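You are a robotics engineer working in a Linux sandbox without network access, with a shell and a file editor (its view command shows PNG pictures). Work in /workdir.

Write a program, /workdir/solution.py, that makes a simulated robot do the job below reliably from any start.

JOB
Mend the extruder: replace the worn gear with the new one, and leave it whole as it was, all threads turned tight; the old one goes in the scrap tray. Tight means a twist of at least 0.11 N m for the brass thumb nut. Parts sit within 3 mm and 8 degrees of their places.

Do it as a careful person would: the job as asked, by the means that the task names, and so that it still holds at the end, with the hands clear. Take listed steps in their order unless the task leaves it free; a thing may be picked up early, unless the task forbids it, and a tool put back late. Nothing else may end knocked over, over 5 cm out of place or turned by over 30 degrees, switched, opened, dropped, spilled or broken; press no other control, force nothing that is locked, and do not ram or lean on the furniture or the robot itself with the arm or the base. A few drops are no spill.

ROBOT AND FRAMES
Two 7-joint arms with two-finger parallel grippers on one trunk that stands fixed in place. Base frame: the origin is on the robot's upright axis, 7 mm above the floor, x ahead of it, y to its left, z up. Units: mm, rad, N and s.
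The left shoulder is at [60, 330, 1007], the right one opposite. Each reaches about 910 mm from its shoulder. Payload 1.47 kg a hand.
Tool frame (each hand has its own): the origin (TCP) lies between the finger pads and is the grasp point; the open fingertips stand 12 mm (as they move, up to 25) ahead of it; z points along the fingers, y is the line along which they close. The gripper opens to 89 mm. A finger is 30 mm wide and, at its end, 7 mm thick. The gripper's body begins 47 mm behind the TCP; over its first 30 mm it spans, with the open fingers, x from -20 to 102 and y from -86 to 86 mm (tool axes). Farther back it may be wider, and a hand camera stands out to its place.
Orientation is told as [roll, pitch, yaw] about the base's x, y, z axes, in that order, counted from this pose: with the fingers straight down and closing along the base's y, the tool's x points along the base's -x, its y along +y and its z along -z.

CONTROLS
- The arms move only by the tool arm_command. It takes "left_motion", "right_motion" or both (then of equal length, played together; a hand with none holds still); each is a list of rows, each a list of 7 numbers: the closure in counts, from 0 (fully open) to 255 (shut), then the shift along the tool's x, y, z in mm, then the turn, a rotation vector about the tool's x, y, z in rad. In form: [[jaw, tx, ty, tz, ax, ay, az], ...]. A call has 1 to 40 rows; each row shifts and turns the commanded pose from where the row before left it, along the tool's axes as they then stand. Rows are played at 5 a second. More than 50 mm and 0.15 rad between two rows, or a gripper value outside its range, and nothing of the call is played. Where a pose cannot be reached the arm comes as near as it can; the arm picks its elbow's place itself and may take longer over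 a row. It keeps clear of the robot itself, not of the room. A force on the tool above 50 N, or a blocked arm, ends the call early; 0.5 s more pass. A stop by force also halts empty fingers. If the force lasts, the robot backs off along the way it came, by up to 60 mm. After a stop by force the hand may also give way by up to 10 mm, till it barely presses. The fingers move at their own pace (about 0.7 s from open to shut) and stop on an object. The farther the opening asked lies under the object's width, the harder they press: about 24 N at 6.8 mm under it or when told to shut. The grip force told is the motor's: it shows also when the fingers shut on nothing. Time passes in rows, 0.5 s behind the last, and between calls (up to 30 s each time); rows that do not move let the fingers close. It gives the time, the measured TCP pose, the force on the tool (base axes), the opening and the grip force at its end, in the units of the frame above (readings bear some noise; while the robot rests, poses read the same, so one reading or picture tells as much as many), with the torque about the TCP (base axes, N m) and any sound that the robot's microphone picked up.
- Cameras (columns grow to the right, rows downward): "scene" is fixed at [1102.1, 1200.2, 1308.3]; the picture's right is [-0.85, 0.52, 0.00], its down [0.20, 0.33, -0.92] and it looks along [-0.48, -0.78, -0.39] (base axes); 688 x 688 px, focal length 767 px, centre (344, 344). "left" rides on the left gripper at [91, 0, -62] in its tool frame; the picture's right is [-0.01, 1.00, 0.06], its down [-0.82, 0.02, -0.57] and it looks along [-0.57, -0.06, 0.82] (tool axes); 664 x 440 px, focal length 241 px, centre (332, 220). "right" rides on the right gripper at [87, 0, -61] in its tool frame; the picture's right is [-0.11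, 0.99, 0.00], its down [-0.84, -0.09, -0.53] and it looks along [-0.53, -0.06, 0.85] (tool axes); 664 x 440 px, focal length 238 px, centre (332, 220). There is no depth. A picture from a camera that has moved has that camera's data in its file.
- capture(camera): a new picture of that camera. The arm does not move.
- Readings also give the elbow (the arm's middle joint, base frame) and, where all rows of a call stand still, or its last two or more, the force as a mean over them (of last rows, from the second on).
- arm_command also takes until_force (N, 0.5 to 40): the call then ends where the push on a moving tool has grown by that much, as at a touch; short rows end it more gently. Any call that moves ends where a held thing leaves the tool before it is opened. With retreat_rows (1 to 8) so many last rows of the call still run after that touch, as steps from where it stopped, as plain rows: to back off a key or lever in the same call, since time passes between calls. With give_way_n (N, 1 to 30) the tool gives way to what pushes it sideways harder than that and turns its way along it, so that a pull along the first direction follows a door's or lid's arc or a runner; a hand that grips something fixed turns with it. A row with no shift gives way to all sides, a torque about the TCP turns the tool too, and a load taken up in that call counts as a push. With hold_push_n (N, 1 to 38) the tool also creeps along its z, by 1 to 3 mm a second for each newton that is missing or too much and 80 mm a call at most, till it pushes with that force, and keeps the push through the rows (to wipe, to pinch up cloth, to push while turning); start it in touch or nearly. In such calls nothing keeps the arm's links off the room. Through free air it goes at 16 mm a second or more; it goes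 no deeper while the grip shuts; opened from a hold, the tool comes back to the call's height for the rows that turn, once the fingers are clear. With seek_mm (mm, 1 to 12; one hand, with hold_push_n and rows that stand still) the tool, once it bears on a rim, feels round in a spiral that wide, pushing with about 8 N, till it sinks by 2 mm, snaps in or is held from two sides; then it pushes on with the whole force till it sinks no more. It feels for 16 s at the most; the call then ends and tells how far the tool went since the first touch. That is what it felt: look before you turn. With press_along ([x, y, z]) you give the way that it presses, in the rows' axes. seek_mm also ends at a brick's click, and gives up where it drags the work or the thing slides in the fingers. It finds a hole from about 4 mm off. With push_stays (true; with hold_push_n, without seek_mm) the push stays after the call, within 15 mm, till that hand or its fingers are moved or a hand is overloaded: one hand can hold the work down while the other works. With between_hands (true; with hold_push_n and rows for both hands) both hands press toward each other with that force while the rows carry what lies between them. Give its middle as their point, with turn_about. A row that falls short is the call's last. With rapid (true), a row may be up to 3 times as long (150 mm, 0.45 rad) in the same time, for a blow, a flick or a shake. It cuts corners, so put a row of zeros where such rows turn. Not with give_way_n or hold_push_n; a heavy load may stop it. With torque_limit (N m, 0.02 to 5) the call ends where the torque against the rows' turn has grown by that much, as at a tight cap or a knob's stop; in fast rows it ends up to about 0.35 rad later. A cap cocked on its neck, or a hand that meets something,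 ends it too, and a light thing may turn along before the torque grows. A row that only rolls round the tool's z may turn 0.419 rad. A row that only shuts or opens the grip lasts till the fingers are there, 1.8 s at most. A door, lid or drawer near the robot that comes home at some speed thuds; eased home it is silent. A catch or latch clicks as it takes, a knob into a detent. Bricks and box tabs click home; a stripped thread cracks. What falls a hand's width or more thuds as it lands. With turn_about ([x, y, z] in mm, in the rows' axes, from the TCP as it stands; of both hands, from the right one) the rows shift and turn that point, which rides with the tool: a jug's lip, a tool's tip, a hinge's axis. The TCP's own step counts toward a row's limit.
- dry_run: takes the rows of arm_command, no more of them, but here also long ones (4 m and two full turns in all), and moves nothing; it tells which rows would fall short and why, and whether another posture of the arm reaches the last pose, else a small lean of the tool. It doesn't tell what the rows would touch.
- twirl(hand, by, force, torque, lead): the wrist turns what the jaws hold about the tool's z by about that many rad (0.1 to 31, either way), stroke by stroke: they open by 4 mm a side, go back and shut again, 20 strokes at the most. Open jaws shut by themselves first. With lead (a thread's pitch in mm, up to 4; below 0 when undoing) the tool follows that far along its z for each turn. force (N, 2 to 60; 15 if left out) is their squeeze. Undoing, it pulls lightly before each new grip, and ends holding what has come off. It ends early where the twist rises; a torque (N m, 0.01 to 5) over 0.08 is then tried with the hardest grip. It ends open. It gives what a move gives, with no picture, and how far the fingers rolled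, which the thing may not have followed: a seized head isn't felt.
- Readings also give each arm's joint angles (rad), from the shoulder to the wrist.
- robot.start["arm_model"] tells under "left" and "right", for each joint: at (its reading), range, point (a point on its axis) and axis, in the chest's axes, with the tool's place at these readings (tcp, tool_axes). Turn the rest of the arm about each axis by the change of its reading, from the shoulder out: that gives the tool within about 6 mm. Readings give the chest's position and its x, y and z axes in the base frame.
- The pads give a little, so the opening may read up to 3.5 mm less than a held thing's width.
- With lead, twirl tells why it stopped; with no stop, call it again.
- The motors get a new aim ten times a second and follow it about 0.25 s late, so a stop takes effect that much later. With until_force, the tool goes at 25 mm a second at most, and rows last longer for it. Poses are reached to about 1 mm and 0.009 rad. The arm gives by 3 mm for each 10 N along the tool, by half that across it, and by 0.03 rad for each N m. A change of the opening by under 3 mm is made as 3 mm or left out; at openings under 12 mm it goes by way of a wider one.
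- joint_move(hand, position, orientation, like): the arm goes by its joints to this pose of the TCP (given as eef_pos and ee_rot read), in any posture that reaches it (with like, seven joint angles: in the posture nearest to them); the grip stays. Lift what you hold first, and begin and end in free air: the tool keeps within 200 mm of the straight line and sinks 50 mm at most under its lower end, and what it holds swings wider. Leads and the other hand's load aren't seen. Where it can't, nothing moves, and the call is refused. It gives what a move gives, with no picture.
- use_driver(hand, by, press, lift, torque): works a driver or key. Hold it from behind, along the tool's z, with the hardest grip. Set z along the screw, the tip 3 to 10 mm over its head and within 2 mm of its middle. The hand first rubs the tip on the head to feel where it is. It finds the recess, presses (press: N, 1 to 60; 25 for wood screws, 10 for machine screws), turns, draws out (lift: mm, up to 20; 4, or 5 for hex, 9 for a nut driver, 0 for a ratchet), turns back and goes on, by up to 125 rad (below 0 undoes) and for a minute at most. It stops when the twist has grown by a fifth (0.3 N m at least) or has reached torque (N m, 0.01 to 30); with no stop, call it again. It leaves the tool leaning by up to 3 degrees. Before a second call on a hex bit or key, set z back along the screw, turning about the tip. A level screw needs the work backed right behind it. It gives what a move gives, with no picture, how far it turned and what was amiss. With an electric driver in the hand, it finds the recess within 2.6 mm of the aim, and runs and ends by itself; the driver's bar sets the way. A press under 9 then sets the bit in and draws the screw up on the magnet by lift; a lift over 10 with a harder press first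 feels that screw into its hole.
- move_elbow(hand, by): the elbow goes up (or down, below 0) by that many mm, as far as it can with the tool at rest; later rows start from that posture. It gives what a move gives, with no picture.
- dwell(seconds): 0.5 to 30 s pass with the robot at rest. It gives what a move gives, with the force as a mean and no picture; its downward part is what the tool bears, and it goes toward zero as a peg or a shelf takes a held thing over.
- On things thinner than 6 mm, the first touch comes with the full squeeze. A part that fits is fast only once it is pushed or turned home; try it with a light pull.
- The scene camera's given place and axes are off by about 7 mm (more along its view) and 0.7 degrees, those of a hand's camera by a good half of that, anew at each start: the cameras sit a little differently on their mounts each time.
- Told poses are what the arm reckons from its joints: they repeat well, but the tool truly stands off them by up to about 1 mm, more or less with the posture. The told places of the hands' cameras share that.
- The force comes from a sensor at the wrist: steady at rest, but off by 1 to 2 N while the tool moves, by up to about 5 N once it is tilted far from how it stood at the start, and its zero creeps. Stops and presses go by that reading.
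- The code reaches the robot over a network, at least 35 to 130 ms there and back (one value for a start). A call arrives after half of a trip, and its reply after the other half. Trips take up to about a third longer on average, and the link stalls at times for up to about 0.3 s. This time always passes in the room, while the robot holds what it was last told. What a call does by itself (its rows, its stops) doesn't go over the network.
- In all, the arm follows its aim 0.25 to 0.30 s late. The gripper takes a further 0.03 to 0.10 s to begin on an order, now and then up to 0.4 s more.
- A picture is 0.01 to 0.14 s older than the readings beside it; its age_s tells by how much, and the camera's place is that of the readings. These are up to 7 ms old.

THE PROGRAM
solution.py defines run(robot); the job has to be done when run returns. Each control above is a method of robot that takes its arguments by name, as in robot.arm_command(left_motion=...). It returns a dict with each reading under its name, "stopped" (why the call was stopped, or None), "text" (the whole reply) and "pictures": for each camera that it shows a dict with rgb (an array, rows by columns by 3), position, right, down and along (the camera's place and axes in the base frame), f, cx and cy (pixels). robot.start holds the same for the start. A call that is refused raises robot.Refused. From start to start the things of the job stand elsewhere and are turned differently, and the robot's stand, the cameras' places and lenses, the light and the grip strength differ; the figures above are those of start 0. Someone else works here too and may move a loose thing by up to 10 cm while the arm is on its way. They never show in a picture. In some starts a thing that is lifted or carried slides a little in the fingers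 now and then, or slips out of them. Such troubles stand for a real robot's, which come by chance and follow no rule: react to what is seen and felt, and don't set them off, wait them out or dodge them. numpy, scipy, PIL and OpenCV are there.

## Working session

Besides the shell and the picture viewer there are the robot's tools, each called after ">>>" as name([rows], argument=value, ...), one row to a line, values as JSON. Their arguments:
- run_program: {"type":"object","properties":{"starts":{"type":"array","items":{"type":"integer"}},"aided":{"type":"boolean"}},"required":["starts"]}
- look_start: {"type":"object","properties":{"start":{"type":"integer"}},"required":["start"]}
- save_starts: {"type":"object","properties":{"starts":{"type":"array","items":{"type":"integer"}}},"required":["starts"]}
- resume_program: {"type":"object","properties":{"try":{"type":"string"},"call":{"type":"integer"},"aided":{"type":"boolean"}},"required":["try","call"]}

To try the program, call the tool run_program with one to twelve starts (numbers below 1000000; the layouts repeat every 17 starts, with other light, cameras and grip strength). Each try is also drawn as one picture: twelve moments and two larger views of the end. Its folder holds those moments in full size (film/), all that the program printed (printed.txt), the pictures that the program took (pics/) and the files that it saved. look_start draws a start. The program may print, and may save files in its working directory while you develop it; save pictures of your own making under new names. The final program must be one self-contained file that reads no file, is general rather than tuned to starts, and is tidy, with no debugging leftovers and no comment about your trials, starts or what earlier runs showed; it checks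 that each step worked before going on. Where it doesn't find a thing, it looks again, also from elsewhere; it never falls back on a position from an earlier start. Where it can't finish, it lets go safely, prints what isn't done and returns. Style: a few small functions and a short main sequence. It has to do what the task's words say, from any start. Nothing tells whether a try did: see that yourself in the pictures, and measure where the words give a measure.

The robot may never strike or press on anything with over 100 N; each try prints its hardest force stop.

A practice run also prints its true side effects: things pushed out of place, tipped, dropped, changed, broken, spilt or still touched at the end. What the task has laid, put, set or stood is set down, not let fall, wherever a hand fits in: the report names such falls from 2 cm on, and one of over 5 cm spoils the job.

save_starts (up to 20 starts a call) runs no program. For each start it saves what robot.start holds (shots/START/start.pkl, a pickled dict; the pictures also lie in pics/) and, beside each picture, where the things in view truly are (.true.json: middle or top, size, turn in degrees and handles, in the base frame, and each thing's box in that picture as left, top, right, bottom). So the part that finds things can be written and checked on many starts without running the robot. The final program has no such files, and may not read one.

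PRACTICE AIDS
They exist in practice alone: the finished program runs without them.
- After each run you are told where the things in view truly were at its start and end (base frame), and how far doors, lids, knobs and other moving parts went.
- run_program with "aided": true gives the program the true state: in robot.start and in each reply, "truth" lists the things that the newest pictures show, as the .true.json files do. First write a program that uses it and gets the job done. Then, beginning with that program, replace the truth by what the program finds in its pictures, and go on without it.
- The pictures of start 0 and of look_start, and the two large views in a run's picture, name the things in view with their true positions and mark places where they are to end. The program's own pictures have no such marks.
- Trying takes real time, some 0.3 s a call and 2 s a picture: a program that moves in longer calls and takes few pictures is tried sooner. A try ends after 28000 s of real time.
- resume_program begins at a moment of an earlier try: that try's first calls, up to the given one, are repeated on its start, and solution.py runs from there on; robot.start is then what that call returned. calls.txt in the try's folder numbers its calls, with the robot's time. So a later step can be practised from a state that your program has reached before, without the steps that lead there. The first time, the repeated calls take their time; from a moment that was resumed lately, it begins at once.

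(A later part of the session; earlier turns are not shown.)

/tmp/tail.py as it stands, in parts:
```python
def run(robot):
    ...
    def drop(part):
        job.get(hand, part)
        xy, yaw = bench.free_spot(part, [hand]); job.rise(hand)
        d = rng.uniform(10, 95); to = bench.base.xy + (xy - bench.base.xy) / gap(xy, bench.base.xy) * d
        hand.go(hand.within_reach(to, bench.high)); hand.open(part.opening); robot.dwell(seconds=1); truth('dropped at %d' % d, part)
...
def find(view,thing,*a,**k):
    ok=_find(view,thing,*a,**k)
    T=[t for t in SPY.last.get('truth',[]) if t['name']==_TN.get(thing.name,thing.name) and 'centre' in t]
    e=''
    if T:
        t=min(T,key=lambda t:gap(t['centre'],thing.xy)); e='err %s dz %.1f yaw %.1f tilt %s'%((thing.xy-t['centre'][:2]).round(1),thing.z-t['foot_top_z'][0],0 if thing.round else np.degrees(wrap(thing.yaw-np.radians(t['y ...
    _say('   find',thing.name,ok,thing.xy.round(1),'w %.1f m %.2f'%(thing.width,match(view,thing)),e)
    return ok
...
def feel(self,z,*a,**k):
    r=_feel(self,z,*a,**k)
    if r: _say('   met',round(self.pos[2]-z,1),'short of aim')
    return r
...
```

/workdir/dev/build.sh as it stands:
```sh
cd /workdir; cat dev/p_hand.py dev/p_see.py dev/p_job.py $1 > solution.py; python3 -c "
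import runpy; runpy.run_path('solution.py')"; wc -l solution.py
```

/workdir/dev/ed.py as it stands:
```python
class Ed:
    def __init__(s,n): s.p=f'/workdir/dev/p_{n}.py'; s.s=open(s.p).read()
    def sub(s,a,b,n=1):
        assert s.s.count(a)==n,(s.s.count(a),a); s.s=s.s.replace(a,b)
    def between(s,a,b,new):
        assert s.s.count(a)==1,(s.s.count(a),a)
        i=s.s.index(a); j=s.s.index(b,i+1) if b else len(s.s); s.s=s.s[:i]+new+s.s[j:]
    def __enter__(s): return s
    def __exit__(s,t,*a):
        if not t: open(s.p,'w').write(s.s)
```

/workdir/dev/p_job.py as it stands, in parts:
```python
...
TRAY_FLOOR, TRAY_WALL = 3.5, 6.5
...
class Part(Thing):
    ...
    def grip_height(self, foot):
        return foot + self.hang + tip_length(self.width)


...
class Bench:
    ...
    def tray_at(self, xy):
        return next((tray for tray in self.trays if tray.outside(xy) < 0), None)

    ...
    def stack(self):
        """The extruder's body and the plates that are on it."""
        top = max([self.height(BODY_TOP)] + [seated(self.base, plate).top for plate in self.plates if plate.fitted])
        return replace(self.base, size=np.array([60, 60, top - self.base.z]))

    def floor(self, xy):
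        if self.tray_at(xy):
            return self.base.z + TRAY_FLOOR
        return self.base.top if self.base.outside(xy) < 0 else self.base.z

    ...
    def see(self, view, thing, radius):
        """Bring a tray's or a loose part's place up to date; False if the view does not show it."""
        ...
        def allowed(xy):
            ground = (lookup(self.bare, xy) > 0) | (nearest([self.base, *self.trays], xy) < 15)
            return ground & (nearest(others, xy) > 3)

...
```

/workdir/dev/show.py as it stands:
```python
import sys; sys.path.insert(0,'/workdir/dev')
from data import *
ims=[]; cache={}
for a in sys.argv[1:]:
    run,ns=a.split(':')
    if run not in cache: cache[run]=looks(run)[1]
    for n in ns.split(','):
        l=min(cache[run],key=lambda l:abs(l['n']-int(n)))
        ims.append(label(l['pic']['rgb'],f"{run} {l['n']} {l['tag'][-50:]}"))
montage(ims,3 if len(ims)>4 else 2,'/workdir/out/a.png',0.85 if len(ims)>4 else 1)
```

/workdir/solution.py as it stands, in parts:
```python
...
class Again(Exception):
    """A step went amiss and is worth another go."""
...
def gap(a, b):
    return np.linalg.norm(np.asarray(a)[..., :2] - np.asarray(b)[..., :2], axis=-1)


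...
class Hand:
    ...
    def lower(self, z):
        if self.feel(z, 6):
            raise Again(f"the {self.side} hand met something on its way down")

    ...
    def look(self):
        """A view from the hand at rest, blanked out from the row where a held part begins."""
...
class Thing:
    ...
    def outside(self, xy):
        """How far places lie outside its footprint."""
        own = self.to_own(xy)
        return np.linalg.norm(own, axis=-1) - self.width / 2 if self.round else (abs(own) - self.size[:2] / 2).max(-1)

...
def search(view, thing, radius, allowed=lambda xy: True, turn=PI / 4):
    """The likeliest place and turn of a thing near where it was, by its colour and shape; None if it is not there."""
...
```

```bash
cd /workdir && python3 dev/show.py 026_start225:286,294 026_start263:88,101,201,206 026_start110:177,385,390; for a in "225 28[3-9]" "263 8[0-9]" "263 9[0-9]" "263 10[0-4]" "263 20[0-6]" "110 17[0-7]" "110 38[2-9]" "110 390"; do set -- $a; echo == $1; grep -E "^\[$2\]" runs/026_start$1/trace.txt | grep -v '>' ; done
```

```text
== 225
[283] < best_grip:left:cooler 1.57 0
[286]    find cooler True [578.2 253.7] w 47.2 m 0.72 err [-0.8 -6.3] dz -0.9 yaw -1.0 tilt 13
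[286]    find cooler True [578.3 253.6] w 47.2 m 0.73 err [-0.7 -6.4] dz -0.9 yaw -0.3 tilt 13
[286] < best_grip:left:cooler 1.37 5
[289]    met 10.7 short of aim
[289] again the left hand met something on its way down
== 263
[82]    find fan True [619.2 237.4] w 48.7 m 0.42 err [ 4.2 -4.6] dz -1.2 yaw 2.4 tilt 19
[82]    find fan True [619.2 237.4] w 48.7 m 0.42 err [ 4.2 -4.6] dz -1.2 yaw 2.4 tilt 19
[82] < best_grip:left:fan -0.9 -9
[87]    find fan True [615.4 242.7] w 48.7 m 0.41 err [0.4 0.7] dz -1.2 yaw 3.6 tilt 19
[87]    find fan True [615.4 242.7] w 48.7 m 0.41 err [0.4 0.7] dz -1.2 yaw 3.6 tilt 19
== 263
[91]    met 6.4 short of aim
[91] again the fingers did not get down to the fan
[93] < best_grip:left:fan 0.69 9
[96]    find fan True [617.9 242.8] w 48.7 m 0.55 err [2.9 0.8] dz -1.2 yaw 4.9 tilt 19
[96]    find fan True [618.  243.6] w 48.7 m 0.54 err [3.  1.6] dz -1.2 yaw 0.1 tilt 19
[96] < best_grip:left:fan 0.63 9
== 263
[101]    find fan True [620.1 245.3] w 48.7 m 0.48 err [5.1 3.3] dz -1.2 yaw -0.7 tilt 19
[101]    find fan True [620.2 245.4] w 48.7 m 0.47 err [5.2 3.4] dz -1.2 yaw -0.7 tilt 19
[103]    met 3.9 short of aim
[104]   KEY stops so far 1, the hardest at 50 N
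[104]   STOP stopped in row 1 (left hand): the force on the tool passed its limit at 50 N (the readings are from after the stop); the commanded pose is now the mea
[104] again the fingers missed the fan
== 263
[200]   KEY stops so far 1, the hardest at 50 N
[201]    find cooler True [540.5 127.2] w 48.7 m 0.43 err [-1.5 -0.8] dz -1.2 yaw -0.2 tilt 13
[201]    find cooler True [540.5 127.2] w 48.7 m 0.43 err [-1.5 -0.8] dz -1.2 yaw -0.1 tilt 13
[201] < best_grip:left:cooler 0.47 -9
[202]   KEY stops so far 1, the hardest at 50 N
[203]   KEY stops so far 1, the hardest at 50 N
[204]   KEY stops so far 1, the hardest at 50 N
[205]   KEY stops so far 1, the hardest at 50 N
[206]    find cooler False [540.5 127.2] w 48.7 m 0.31 err [-1.5 -0.8] dz -1.2 yaw -0.1 tilt 13
[206] again the cooler is no longer there
== 110
[172]    find fan True [650.1 249.9] w 48.8 m 0.64 err [ 0.1 -3.1] dz -1.2 yaw 1.0 tilt 11
[172]    find fan True [650.1 249.9] w 48.8 m 0.64 err [ 0.1 -3.1] dz -1.2 yaw 1.0 tilt 11
[172] < best_grip:left:fan -1.66 -5
[177]    find fan False [650.1 249.9] w 48.8 m 0.11 err [ 0.1 -3.1] dz -1.2 yaw 1.0 tilt 11
[177] again the fan is no longer there
== 110
[382] < best_grip:left:cover -4.09 0
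[385]    find cover True [665.4 132.7] w 48.8 m 0.56 
[385]    find cover True [665.2 132.6] w 48.8 m 0.54 
[385] < best_grip:left:cover -4.06 -9
== 110
[390]    find cover False [665.2 132.6] w 48.8 m 0.04 
[390] again the cover is no longer there
```

View /workdir/out/a.png

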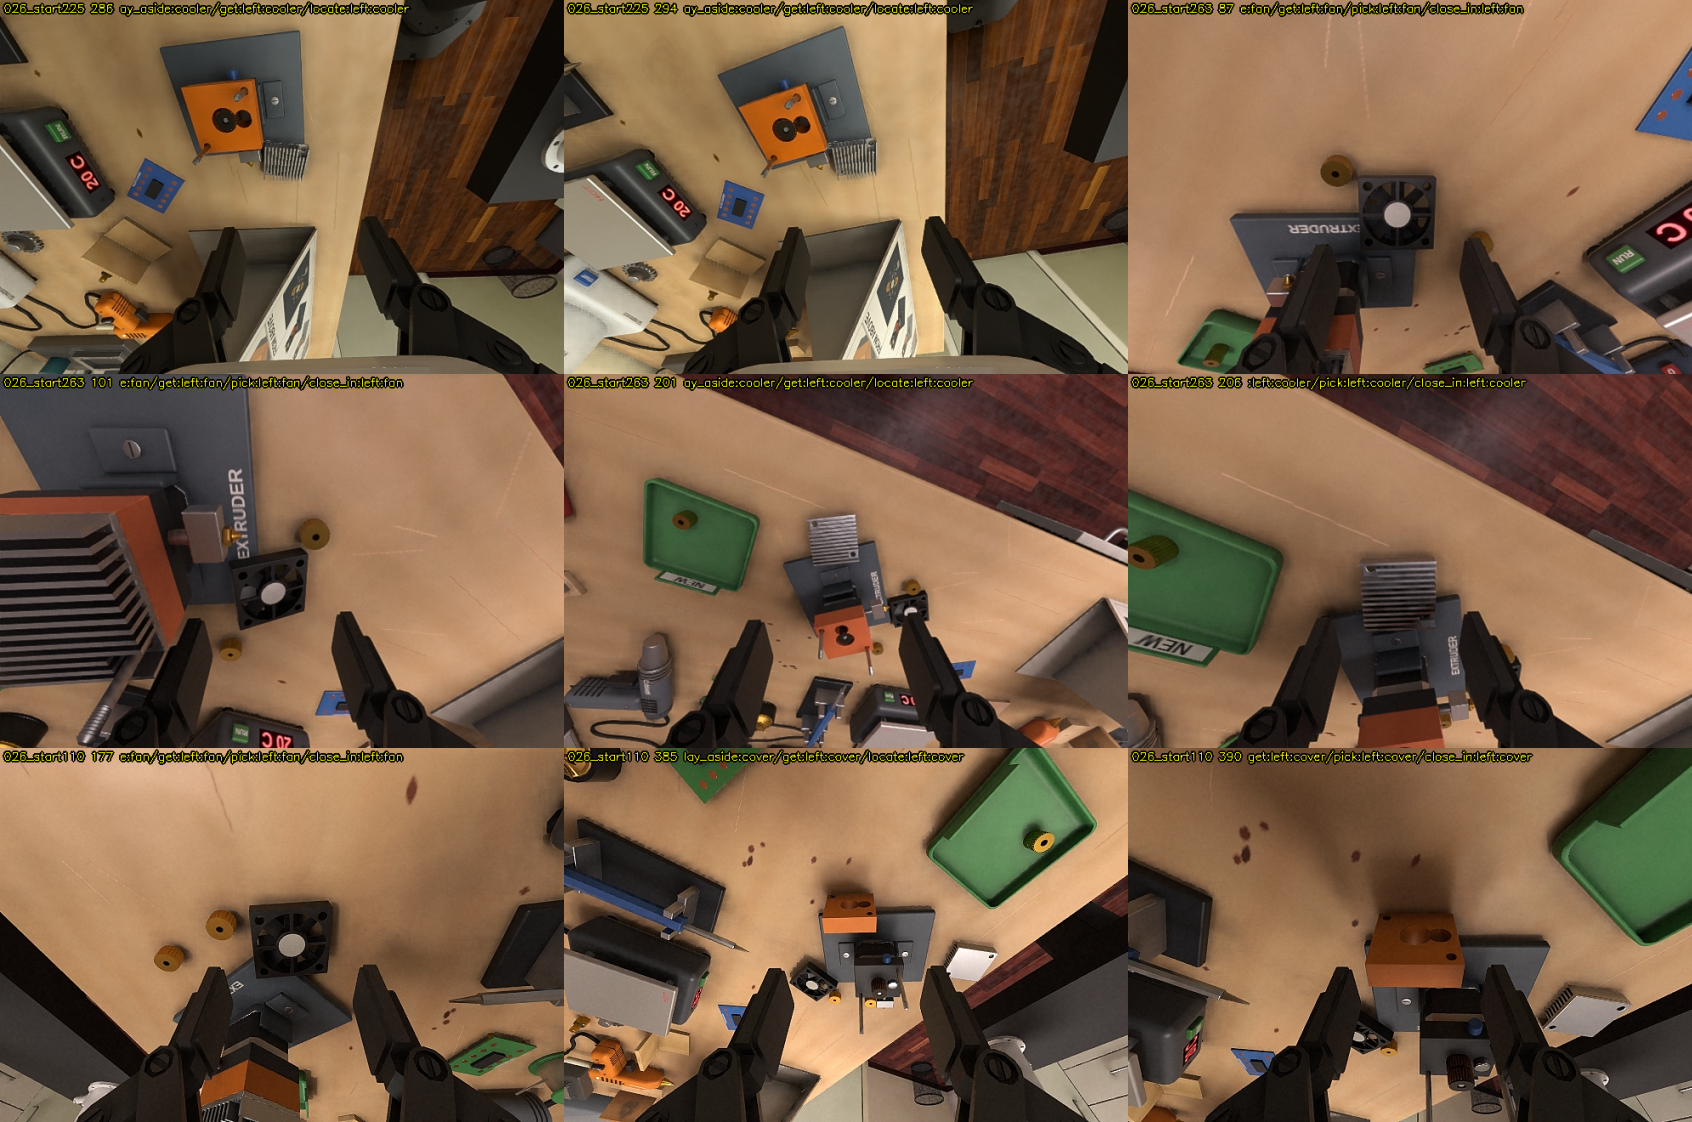

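```bash
cd /workdir/dev && python3 - <<'E'
from ed import Ed
with Ed('job') as e:
    e.between('''    def floor(self, xy):''','''    def note_bare''','''    def on_base(self, part):
        return self.base.outside(part.xy) < 0.4 * part.width

    def resting(self, part, xy):
        """The part as it rests at xy: in a tray, on the extruder's base or on the bench."""
        part = replace(part, xy=xy)
        part.z = self.base.top if self.on_base(part) else self.base.z + TRAY_FLOOR * bool(self.tray_at(xy))
        return part

''')
    e.sub('''        elif self.base.outside(part.xy) < 0:
''','''        elif self.on_base(part):
''')
    e.between('''        low, found = replace(thing, z=self.floor''','''        if gap(thing.xy, self.base.xy) < 60''','''        def beside(xy):
            return self.stack.outside(xy) > thing.width / 2 - 10

        low, found = self.resting(thing, thing.xy), []
        if find(view, low, radius, lambda xy: allowed(xy) & beside(xy)):
            low = self.resting(low, low.xy)
            found += [low] if find(view, low, 15, beside) and beside(low.xy) else []
''')
    e.sub('''        bench.new.xy, bench.new.z = bench.spares.xy, bench.floor(bench.spares.xy)
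''','''        bench.new.xy, bench.new.z = bench.spares.xy, bench.base.z + TRAY_FLOOR
''')
    e.sub('''        hand.lower(min(part.grip_height(part.z) + 40, bench.high))
        view = hand.look()
        if not bench.see(view, part, 10):
''','''        part.tried.append(yaw)
        hand.lower(min(part.grip_height(part.z) + 40, bench.high))
        view = hand.look()
        if not bench.see(view, part, 10) and not search(view, part, 5):
''') if False else None
    e.sub('''        hand.lower(min(part.grip_height(part.z) + 40, bench.high))
        view = hand.look()
        if not bench.see(view, part, 10):
''','''        if hand.feel(min(part.grip_height(part.z) + 40, bench.high), 6):
            part.barred.append(yaw)
            raise Again(f"the hand met something over the {part.name}")
        view = hand.look()
        if not bench.see(view, part, 10) and not search(view, part, 5):
''')
    e.sub('''        part, floor = hand.holding, self.bench.floor(xy)
''','''        part, floor = hand.holding, self.bench.resting(hand.holding, xy).z
''')
    e.sub('''self.left if bench.base.outside(part.xy) < 0 else taker''','''self.left if bench.on_base(part) else taker''')
E
grep -n "floor(" p_job.py; cd ..; sed -i 's/rng.uniform(10, 95)/rng.uniform(66, 100)/' dev/p_exp3.py; cat dev/p_exp3.py dev/p_log.py > /tmp/tail.py; sh dev/build.sh /tmp/tail.py; cp solution.py dev/sol_027.py
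```

```text
1136 solution.py
```

>>> run_program(starts=[225,263,110,104], aided=true)

```text
start 225: the program ran to its end; ended at 916 s after 465 calls; force stops 0; side effects: none; picture: runs/027_start225/film.png
truly, at the start (base frame, mm): extruder middle [617.0, 194.0, 915.0], turned 180.0 degrees; new gear middle [622.0, -88.0, 875.0], turned -28.0 degrees; gear cover middle [617.0, 194.0, 929.0], turned 180.0 degrees; finned cooler middle [617.0, 194.0, 942.0], turned 180.0 degrees; cooling fan middle [617.0, 194.0, 953.0], turned 180.0 degrees; brass thumb nut middle [635.0, 212.0, 965.0], turned -73.0 degrees; brass thumb nut middle [599.0, 176.0, 965.0], turned 104.0 degrees; scrap tray top [561.0, -288.0, 868.0], turned -86.0 degrees; spares tray middle [620.0, -99.0, 878.0], turned -87.0 degrees; scrap tray middle [561.0, -288.0, 885.0], turned -86.0 degrees
truly, at the end (base frame, mm): 
truly, parts that move: reflow hot plate start key slides from 0 (shut) to 3 (open) mm: -0 at the start, -0 to -0 on the way, -0 at the end; brass wool slides from 0 (shut) to 10 (open) mm: -0 at the start, -0 to -0 on the way, -0 at the end
[59] Trying again: the thumb nut slipped out of the fingers.
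[92] dropped at 66 [('extruder', [617.0, 194.0, 915.0], -180.0, 0), ('cooling fan', [579.0, 131.0, 876.0], 180.0, 16)] believed [578. 138.] 0
[111] again the fan had to be moved clear
[129] RECOVERED [('extruder', [617.0, 194.0, 915.0], -180.0, 0), ('cooling fan', [545.0, 94.0, 869.0], -174.0, 0)] believed [544.  92.] 6
[148] dropped at 75 [('extruder', [617.0, 194.0, 915.0], -180.0, 0), ('cooling fan', [533.0, 129.0, 869.0], 141.0, 0)] believed [573. 131.] 6
[168] RECOVERED [('extruder', [617.0, 194.0, 915.0], -180.0, 0), ('cooling fan', [530.0, 70.0, 869.0], 110.0, 0)] believed [529.  68.] -70
[185] dropped at 95 [('extruder', [617.0, 194.0, 915.0], -180.0, 0), ('cooling fan', [567.0, 113.0, 874.0], 117.0, 9)] believed [562. 113.] -70
[197] again the fingers missed the fan
[217] again the fan had to be moved clear
[235] RECOVERED [('extruder', [617.0, 194.0, 915.0], -180.0, 0), ('cooling fan', [530.0, 69.0, 869.0], 110.0, 0)] believed [529.  68.] -71
[249] dropped at 91 [('extruder', [617.0, 194.0, 915.0], -180.0, 0), ('finned cooler', [569.0, 278.0, 870.0], -180.0, 0)] believed [559. 265.] 0
[268] RECOVERED [('extruder', [617.0, 194.0, 915.0], -180.0, 0), ('finned cooler', [531.0, 317.0, 870.0], -15.0, 0)] believed [529. 308.] 165
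[285] dropped at 82 [] believed [566. 257.] 165
[302] again the cooler had to be moved clear
[320] RECOVERED [('extruder', [617.0, 194.0, 915.0], -180.0, 0), ('finned cooler', [529.0, 310.0, 870.0], 165.0, 180)] believed [529. 308.] 165
[337] dropped at 71 [('extruder', [617.0, 194.0, 915.0], -180.0, 0), ('finned cooler', [581.0, 276.0, 870.0], 174.0, 180)] believed [572. 249.] 165
[348] again the fingers did not get down to the cooler
[366] again the cooler had to be moved clear
[384] RECOVERED [] believed [529. 308.] 75
[398] dropped at 81 [] believed [614. 111.] 0
[410] again the cover is no longer there
[423] again the cover is no longer there
[436] again the cover is no longer there
[449] again the cover is no longer there
[462] again the cover is no longer there
[462] LOST cover too often

start 263: the program ran to its end; ended at 906 s after 402 calls; force stops 0; side effects: none; picture: runs/027_start263/film.png
truly, at the start (base frame, mm): extruder middle [612.0, 165.0, 908.0], turned -145.0 degrees; new gear middle [572.0, -13.0, 867.0], turned -118.0 degrees; gear cover middle [612.0, 165.0, 922.0], turned -145.0 degrees; finned cooler middle [612.0, 165.0, 936.0], turned -145.0 degrees; cooling fan middle [612.0, 165.0, 947.0], turned -145.0 degrees; brass thumb nut middle [616.0, 190.0, 959.0], turned 111.0 degrees; brass thumb nut middle [607.0, 139.0, 959.0], turned -145.0 degrees; scrap tray top [557.0, -180.0, 859.0], turned -83.0 degrees; scrap tray middle [557.0, -180.0, 874.0], turned -83.0 degrees; spares tray middle [593.0, 1.0, 870.0], turned -93.0 degrees
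truly, at the end (base frame, mm): extruder middle [612.0, 164.0, 908.0], turned -144.0 degrees; new gear middle [572.0, -13.0, 867.0], turned -118.0 degrees; gear cover middle [686.0, 106.0, 880.0], turned -71.0 degrees; finned cooler middle [506.0, 108.0, 861.0], turned -157.0 degrees; cooling fan middle [625.0, 305.0, 861.0], turned -170.0 degrees; brass thumb nut middle [569.0, 245.0, 862.0], turned -133.0 degrees; brass thumb nut middle [689.0, 260.0, 862.0], turned -10.0 degrees; worn gear middle [612.0, 164.0, 921.0], turned -144.0 degrees; scrap tray top [557.0, -180.0, 859.0], turned -83.0 degrees; scrap tray middle [557.0, -180.0, 874.0], turned -83.0 degrees; extruder leaflet middle [576.0, 726.0, 982.0], turned -88.0 degrees
truly, parts that move: reflow hot plate start key slides from 0 (shut) to 3 (open) mm: -0 at the start, -0 to -0 on the way, -0 at the end; brass wool slides from 0 (shut) to 10 (open) mm: -0 at the start, -0 to -0 on the way, -0 at the end
[76] dropped at 89 [('extruder', [612.0, 164.0, 908.0], -144.0, 0), ('cooling fan', [628.0, 287.0, 861.0], -176.0, 0)] believed [619. 254.] 0
[94] RECOVERED [('extruder', [612.0, 164.0, 908.0], -144.0, 0), ('cooling fan', [625.0, 309.0, 861.0], -170.0, 0)] believed [625. 309.] -26
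[111] dropped at 83 [('extruder', [612.0, 164.0, 908.0], -144.0, 0), ('cooling fan', [614.0, 300.0, 861.0], 167.0, 0)] believed [619. 247.] -25
[129] RECOVERED [('extruder', [612.0, 164.0, 908.0], -144.0, 0), ('cooling fan', [625.0, 308.0, 861.0], 134.0, 0)] believed [625. 308.] -81
[146] dropped at 94 [('extruder', [612.0, 164.0, 908.0], -144.0, 0), ('cooling fan', [621.0, 254.0, 868.0], 178.0, 12)] believed [618. 259.] -81
[171] RECOVERED [('extruder', [612.0, 164.0, 908.0], -144.0, 0), ('cooling fan', [625.0, 305.0, 861.0], -170.0, 0)] believed [623. 308.] -116
[185] dropped at 91 [('extruder', [612.0, 164.0, 908.0], -144.0, 0), ('finned cooler', [521.0, 123.0, 861.0], -152.0, 0)] believed [531. 122.] 0
[203] RECOVERED [('extruder', [612.0, 164.0, 908.0], -144.0, 0), ('finned cooler', [502.0, 106.0, 861.0], -143.0, 0)] believed [504. 108.] 1
[220] dropped at 68 [('extruder', [612.0, 164.0, 908.0], -144.0, 0), ('finned cooler', [522.0, 124.0, 866.0], -176.0, 12)] believed [550. 132.] 1
[237] again the cooler had to be moved clear
[257] RECOVERED [('extruder', [612.0, 164.0, 908.0], -144.0, 0), ('finned cooler', [505.0, 108.0, 861.0], -157.0, 0)] believed [504. 107.] -13
[275] dropped at 92 [('extruder', [612.0, 164.0, 908.0], -144.0, 0), ('finned cooler', [529.0, 119.0, 861.0], -156.0, 0)] believed [530. 121.] -13
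[292] again the cooler had to be moved clear
[311] RECOVERED [('extruder', [612.0, 164.0, 908.0], -144.0, 0), ('finned cooler', [506.0, 108.0, 861.0], -157.0, 0)] believed [504. 108.] -13
[325] dropped at 90 [('extruder', [612.0, 164.0, 908.0], -144.0, 0), ('gear cover', [686.0, 106.0, 880.0], -71.0, 90)] believed [681. 106.] 0
[338] again the cover is no longer there
[353] again the cover is no longer there
[368] again the cover is no longer there
[383] again the cover is no longer there
[398] again the cover is no longer there
[398] LOST cover too often

start 110: the program ran to its end; ended at 1068 s after 466 calls; force stops 0; side effects: none; picture: runs/027_start110/film.png
truly, at the start (base frame, mm): extruder middle [612.0, 165.0, 908.0], turned -145.0 degrees; new gear middle [572.0, -13.0, 867.0], turned -118.0 degrees; gear cover middle [612.0, 165.0, 922.0], turned -145.0 degrees; finned cooler middle [612.0, 165.0, 936.0], turned -145.0 degrees; cooling fan middle [612.0, 165.0, 947.0], turned -145.0 degrees; brass thumb nut middle [616.0, 190.0, 959.0], turned 111.0 degrees; brass thumb nut middle [607.0, 139.0, 959.0], turned -145.0 degrees; scrap tray top [557.0, -180.0, 859.0], turned -83.0 degrees; scrap tray middle [557.0, -180.0, 874.0], turned -83.0 degrees; spares tray middle [593.0, 1.0, 870.0], turned -93.0 degrees
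truly, at the end (base frame, mm): extruder middle [612.0, 164.0, 908.0], turned -145.0 degrees; new gear middle [572.0, -13.0, 867.0], turned -118.0 degrees; gear cover middle [560.0, 330.0, 864.0], turned -119.0 degrees; finned cooler middle [680.0, 300.0, 861.0], turned -76.0 degrees; cooling fan middle [504.0, 115.0, 861.0], turned -142.0 degrees; brass thumb nut middle [564.0, 245.0, 862.0], turned -98.0 degrees; brass thumb nut middle [615.0, 271.0, 862.0], turned -20.0 degrees; worn gear middle [612.0, 164.0, 921.0], turned -145.0 degrees; scrap tray top [557.0, -180.0, 859.0], turned -83.0 degrees; scrap tray middle [557.0, -180.0, 874.0], turned -83.0 degrees; extruder leaflet middle [576.0, 726.0, 982.0], turned -88.0 degrees
truly, parts that move: reflow hot plate start key slides from 0 (shut) to 3 (open) mm: -0 at the start, -0 to -0 on the way, -0 at the end; brass wool slides from 0 (shut) to 10 (open) mm: -0 at the start, -0 to -0 on the way, -0 at the end
n', [537.0, 110.0, 861.0], -147.0, 0)] believed [542. 135.] 0
[99] RECOVERED [('extruder', [612.0, 164.0, 908.0], -145.0, 0), ('cooling fan', [505.0, 116.0, 861.0], -142.0, 0)] believed [505. 116.] 3
[116] dropped at 82 [('extruder', [612.0, 164.0, 908.0], -145.0, 0), ('cooling fan', [522.0, 115.0, 861.0], -151.0, 0)] believed [536. 131.] 3
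[136] RECOVERED [('extruder', [612.0, 164.0, 908.0], -145.0, 0), ('cooling fan', [506.0, 116.0, 861.0], -142.0, 0)] believed [505. 116.] 3
[145] again the fan is no longer there
[163] dropped at 98 [('extruder', [612.0, 164.0, 908.0], -145.0, 0), ('cooling fan', [491.0, 138.0, 861.0], -135.0, 0)] believed [522. 125.] 2
[182] RECOVERED [('extruder', [612.0, 164.0, 908.0], -145.0, 0), ('cooling fan', [504.0, 115.0, 861.0], -142.0, 0)] believed [504. 115.] 3
[196] dropped at 77 [] believed [647. 234.] 0
[213] again the cooler had to be moved clear
[233] RECOVERED [('extruder', [612.0, 164.0, 908.0], -145.0, 0), ('finned cooler', [680.0, 299.0, 861.0], 104.0, 180)] believed [680. 300.] 69
[250] dropped at 88 [('extruder', [612.0, 164.0, 908.0], -145.0, 0), ('finned cooler', [662.0, 241.0, 867.0], 103.0, 169)] believed [651. 244.] 69
[268] RECOVERED [] believed [680. 299.] -21
[287] dropped at 87 [('extruder', [612.0, 164.0, 908.0], -145.0, 0), ('finned cooler', [668.0, 244.0, 861.0], 31.0, 180)] believed [651. 243.] -22
[307] RECOVERED [('extruder', [612.0, 164.0, 908.0], -145.0, 0), ('finned cooler', [680.0, 300.0, 861.0], -76.0, 180)] believed [680. 300.] -111
[321] dropped at 97 [('extruder', [612.0, 164.0, 908.0], -145.0, 0), ('gear cover', [588.0, 272.0, 873.0], -149.0, 16)] believed [582. 258.] 0
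[339] again the cover had to be moved clear
[357] RECOVERED [('extruder', [612.0, 164.0, 908.0], -145.0, 0), ('gear cover', [562.0, 331.0, 864.0], -119.0, 0)] believed [561. 332.] 26
[374] dropped at 93 [('extruder', [612.0, 164.0, 908.0], -145.0, 0), ('gear cover', [587.0, 246.0, 873.0], -128.0, 16)] believed [584. 254.] 26
[391] again the cover had to be moved clear
[410] RECOVERED [('extruder', [612.0, 164.0, 908.0], -145.0, 0), ('gear cover', [562.0, 331.0, 864.0], -119.0, 0)] believed [561. 332.] 25
[428] dropped at 83 [('extruder', [612.0, 164.0, 908.0], -145.0, 0), ('gear cover', [585.0, 252.0, 871.0], -139.0, 18)] believed [588. 245.] 25
[445] again the cover had to be moved clear
[464] RECOVERED [('extruder', [612.0, 164.0, 908.0], -145.0, 0), ('gear cover', [560.0, 330.0, 864.0], -119.0, 0)] believed [560. 331.] 26

start 104: the program ran to its end; ended at 1096 s after 560 calls; force stops 0; side effects: ph fan on the floor; picture: runs/027_start104/film.png
truly, at the start (base frame, mm): extruder middle [701.0, 186.0, 917.0], turned -96.0 degrees; new gear middle [627.0, -235.0, 875.0], turned -88.0 degrees; gear cover middle [701.0, 186.0, 931.0], turned -96.0 degrees; finned cooler middle [701.0, 186.0, 946.0], turned -96.0 degrees; cooling fan middle [701.0, 186.0, 957.0], turned -96.0 degrees; brass thumb nut middle [685.0, 207.0, 969.0], turned -96.0 degrees; brass thumb nut middle [718.0, 166.0, 969.0], turned -34.0 degrees; scrap tray top [658.0, -53.0, 868.0], turned -81.0 degrees; scrap tray middle [658.0, -53.0, 885.0], turned -81.0 degrees
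truly, at the end (base frame, mm): extruder middle [683.0, 191.0, 917.0], turned -94.0 degrees; new gear middle [627.0, -235.0, 875.0], turned -88.0 degrees; gear cover middle [655.0, 75.0, 872.0], turned 175.0 degrees; finned cooler middle [579.0, 196.0, 870.0], turned -71.0 degrees; brass thumb nut middle [640.0, 307.0, 870.0], turned -142.0 degrees; brass thumb nut middle [601.0, 275.0, 870.0], turned 95.0 degrees; worn gear middle [684.0, 191.0, 931.0], turned -94.0 degrees; scrap tray top [658.0, -53.0, 868.0], turned -81.0 degrees
truly, parts that move: brass wool slides from 0 (shut) to 10 (open) mm: -0 at the start, -0 to -0 on the way, -0 at the end; reflow hot plate start key slides from 0 (shut) to 3 (open) mm: -0 at the start, -0 to -0 on the way, -0 at the end; hot air gun trigger slides from 0 (shut) to 9 (open) mm: -0 at the start, -0 to -0 on the way, -0 at the end
', [683.0, 191.0, 917.0], -94.0, 0), ('cooling fan', [586.0, 140.0, 869.0], -82.0, 0)] believed [605. 149.] 0
[107] RECOVERED [('extruder', [683.0, 191.0, 917.0], -94.0, 0), ('cooling fan', [569.0, 196.0, 869.0], -70.0, 0)] believed [568. 196.] 23
[126] dropped at 66 [('extruder', [683.0, 191.0, 917.0], -94.0, 0), ('cooling fan', [742.0, 314.0, 9.0], -12.0, 0)] believed [616. 195.] 23
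[148] again the fan is no longer there
[173] again the fan is no longer there
[198] again the fan is no longer there
[223] again the fan is no longer there
[248] again the fan is no longer there
[248] LOST fan too often
[267] dropped at 98 [('extruder', [683.0, 191.0, 917.0], -94.0, 0), ('finned cooler', [659.0, 95.0, 870.0], -93.0, 0)] believed [660.  96.] 0
[285] RECOVERED [('extruder', [683.0, 191.0, 917.0], -94.0, 0), ('finned cooler', [656.0, 76.0, 870.0], -110.0, 0)] believed [656.  76.] -17
[298] again the cooler slipped out of the fingers
[308] again the cooler is no longer there
[330] again the cooler had to be fetched nearer or tipped over
[347] dropped at 76 [] believed [606. 189.] -40
[365] RECOVERED [('extruder', [683.0, 191.0, 917.0], -94.0, 0), ('finned cooler', [569.0, 188.0, 870.0], -57.0, 180)] believed [569. 188.] -53
[382] dropped at 84 [('extruder', [683.0, 191.0, 917.0], -94.0, 0), ('finned cooler', [595.0, 194.0, 875.0], -50.0, 171)] believed [598. 195.] -53
[400] again the cooler had to be moved clear
[420] RECOVERED [('extruder', [683.0, 191.0, 917.0], -94.0, 0), ('finned cooler', [579.0, 196.0, 870.0], -71.0, 180)] believed [577. 196.] -67
[434] dropped at 97 [('extruder', [683.0, 191.0, 917.0], -94.0, 0), ('gear cover', [642.0, 81.0, 872.0], -81.0, 0)] believed [629. 110.] 0
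[453] RECOVERED [('extruder', [683.0, 191.0, 917.0], -94.0, 0), ('gear cover', [655.0, 75.0, 872.0], -96.0, 0)] believed [655.  75.] -2
[470] dropped at 74 [('extruder', [683.0, 191.0, 917.0], -94.0, 0), ('gear cover', [648.0, 109.0, 878.0], -69.0, 11)] believed [641. 130.] -2
[485] again the cover slipped out of the fingers
[504] RECOVERED [('extruder', [683.0, 191.0, 917.0], -94.0, 0), ('gear cover', [648.0, 69.0, 872.0], -158.0, 0)] believed [649.  68.] -64
[523] dropped at 81 [('extruder', [683.0, 191.0, 917.0], -94.0, 0), ('gear cover', [668.0, 96.0, 877.0], -144.0, 13)] believed [664. 112.] -64
[540] again the cover had to be moved clear
[558] RECOVERED [('extruder', [683.0, 191.0, 917.0], -94.0, 0), ('gear cover', [655.0, 75.0, 872.0], 175.0, 0)] believed [656.  75.] -92
```

```bash
cd /workdir && sh dev/build.sh dev/p_log.py && cp solution.py dev/sol_028.py; df -h /workdir | tail -1
```

```text
1106 solution.py
/dev/vda        252G  5.6G   76G   7% /
```

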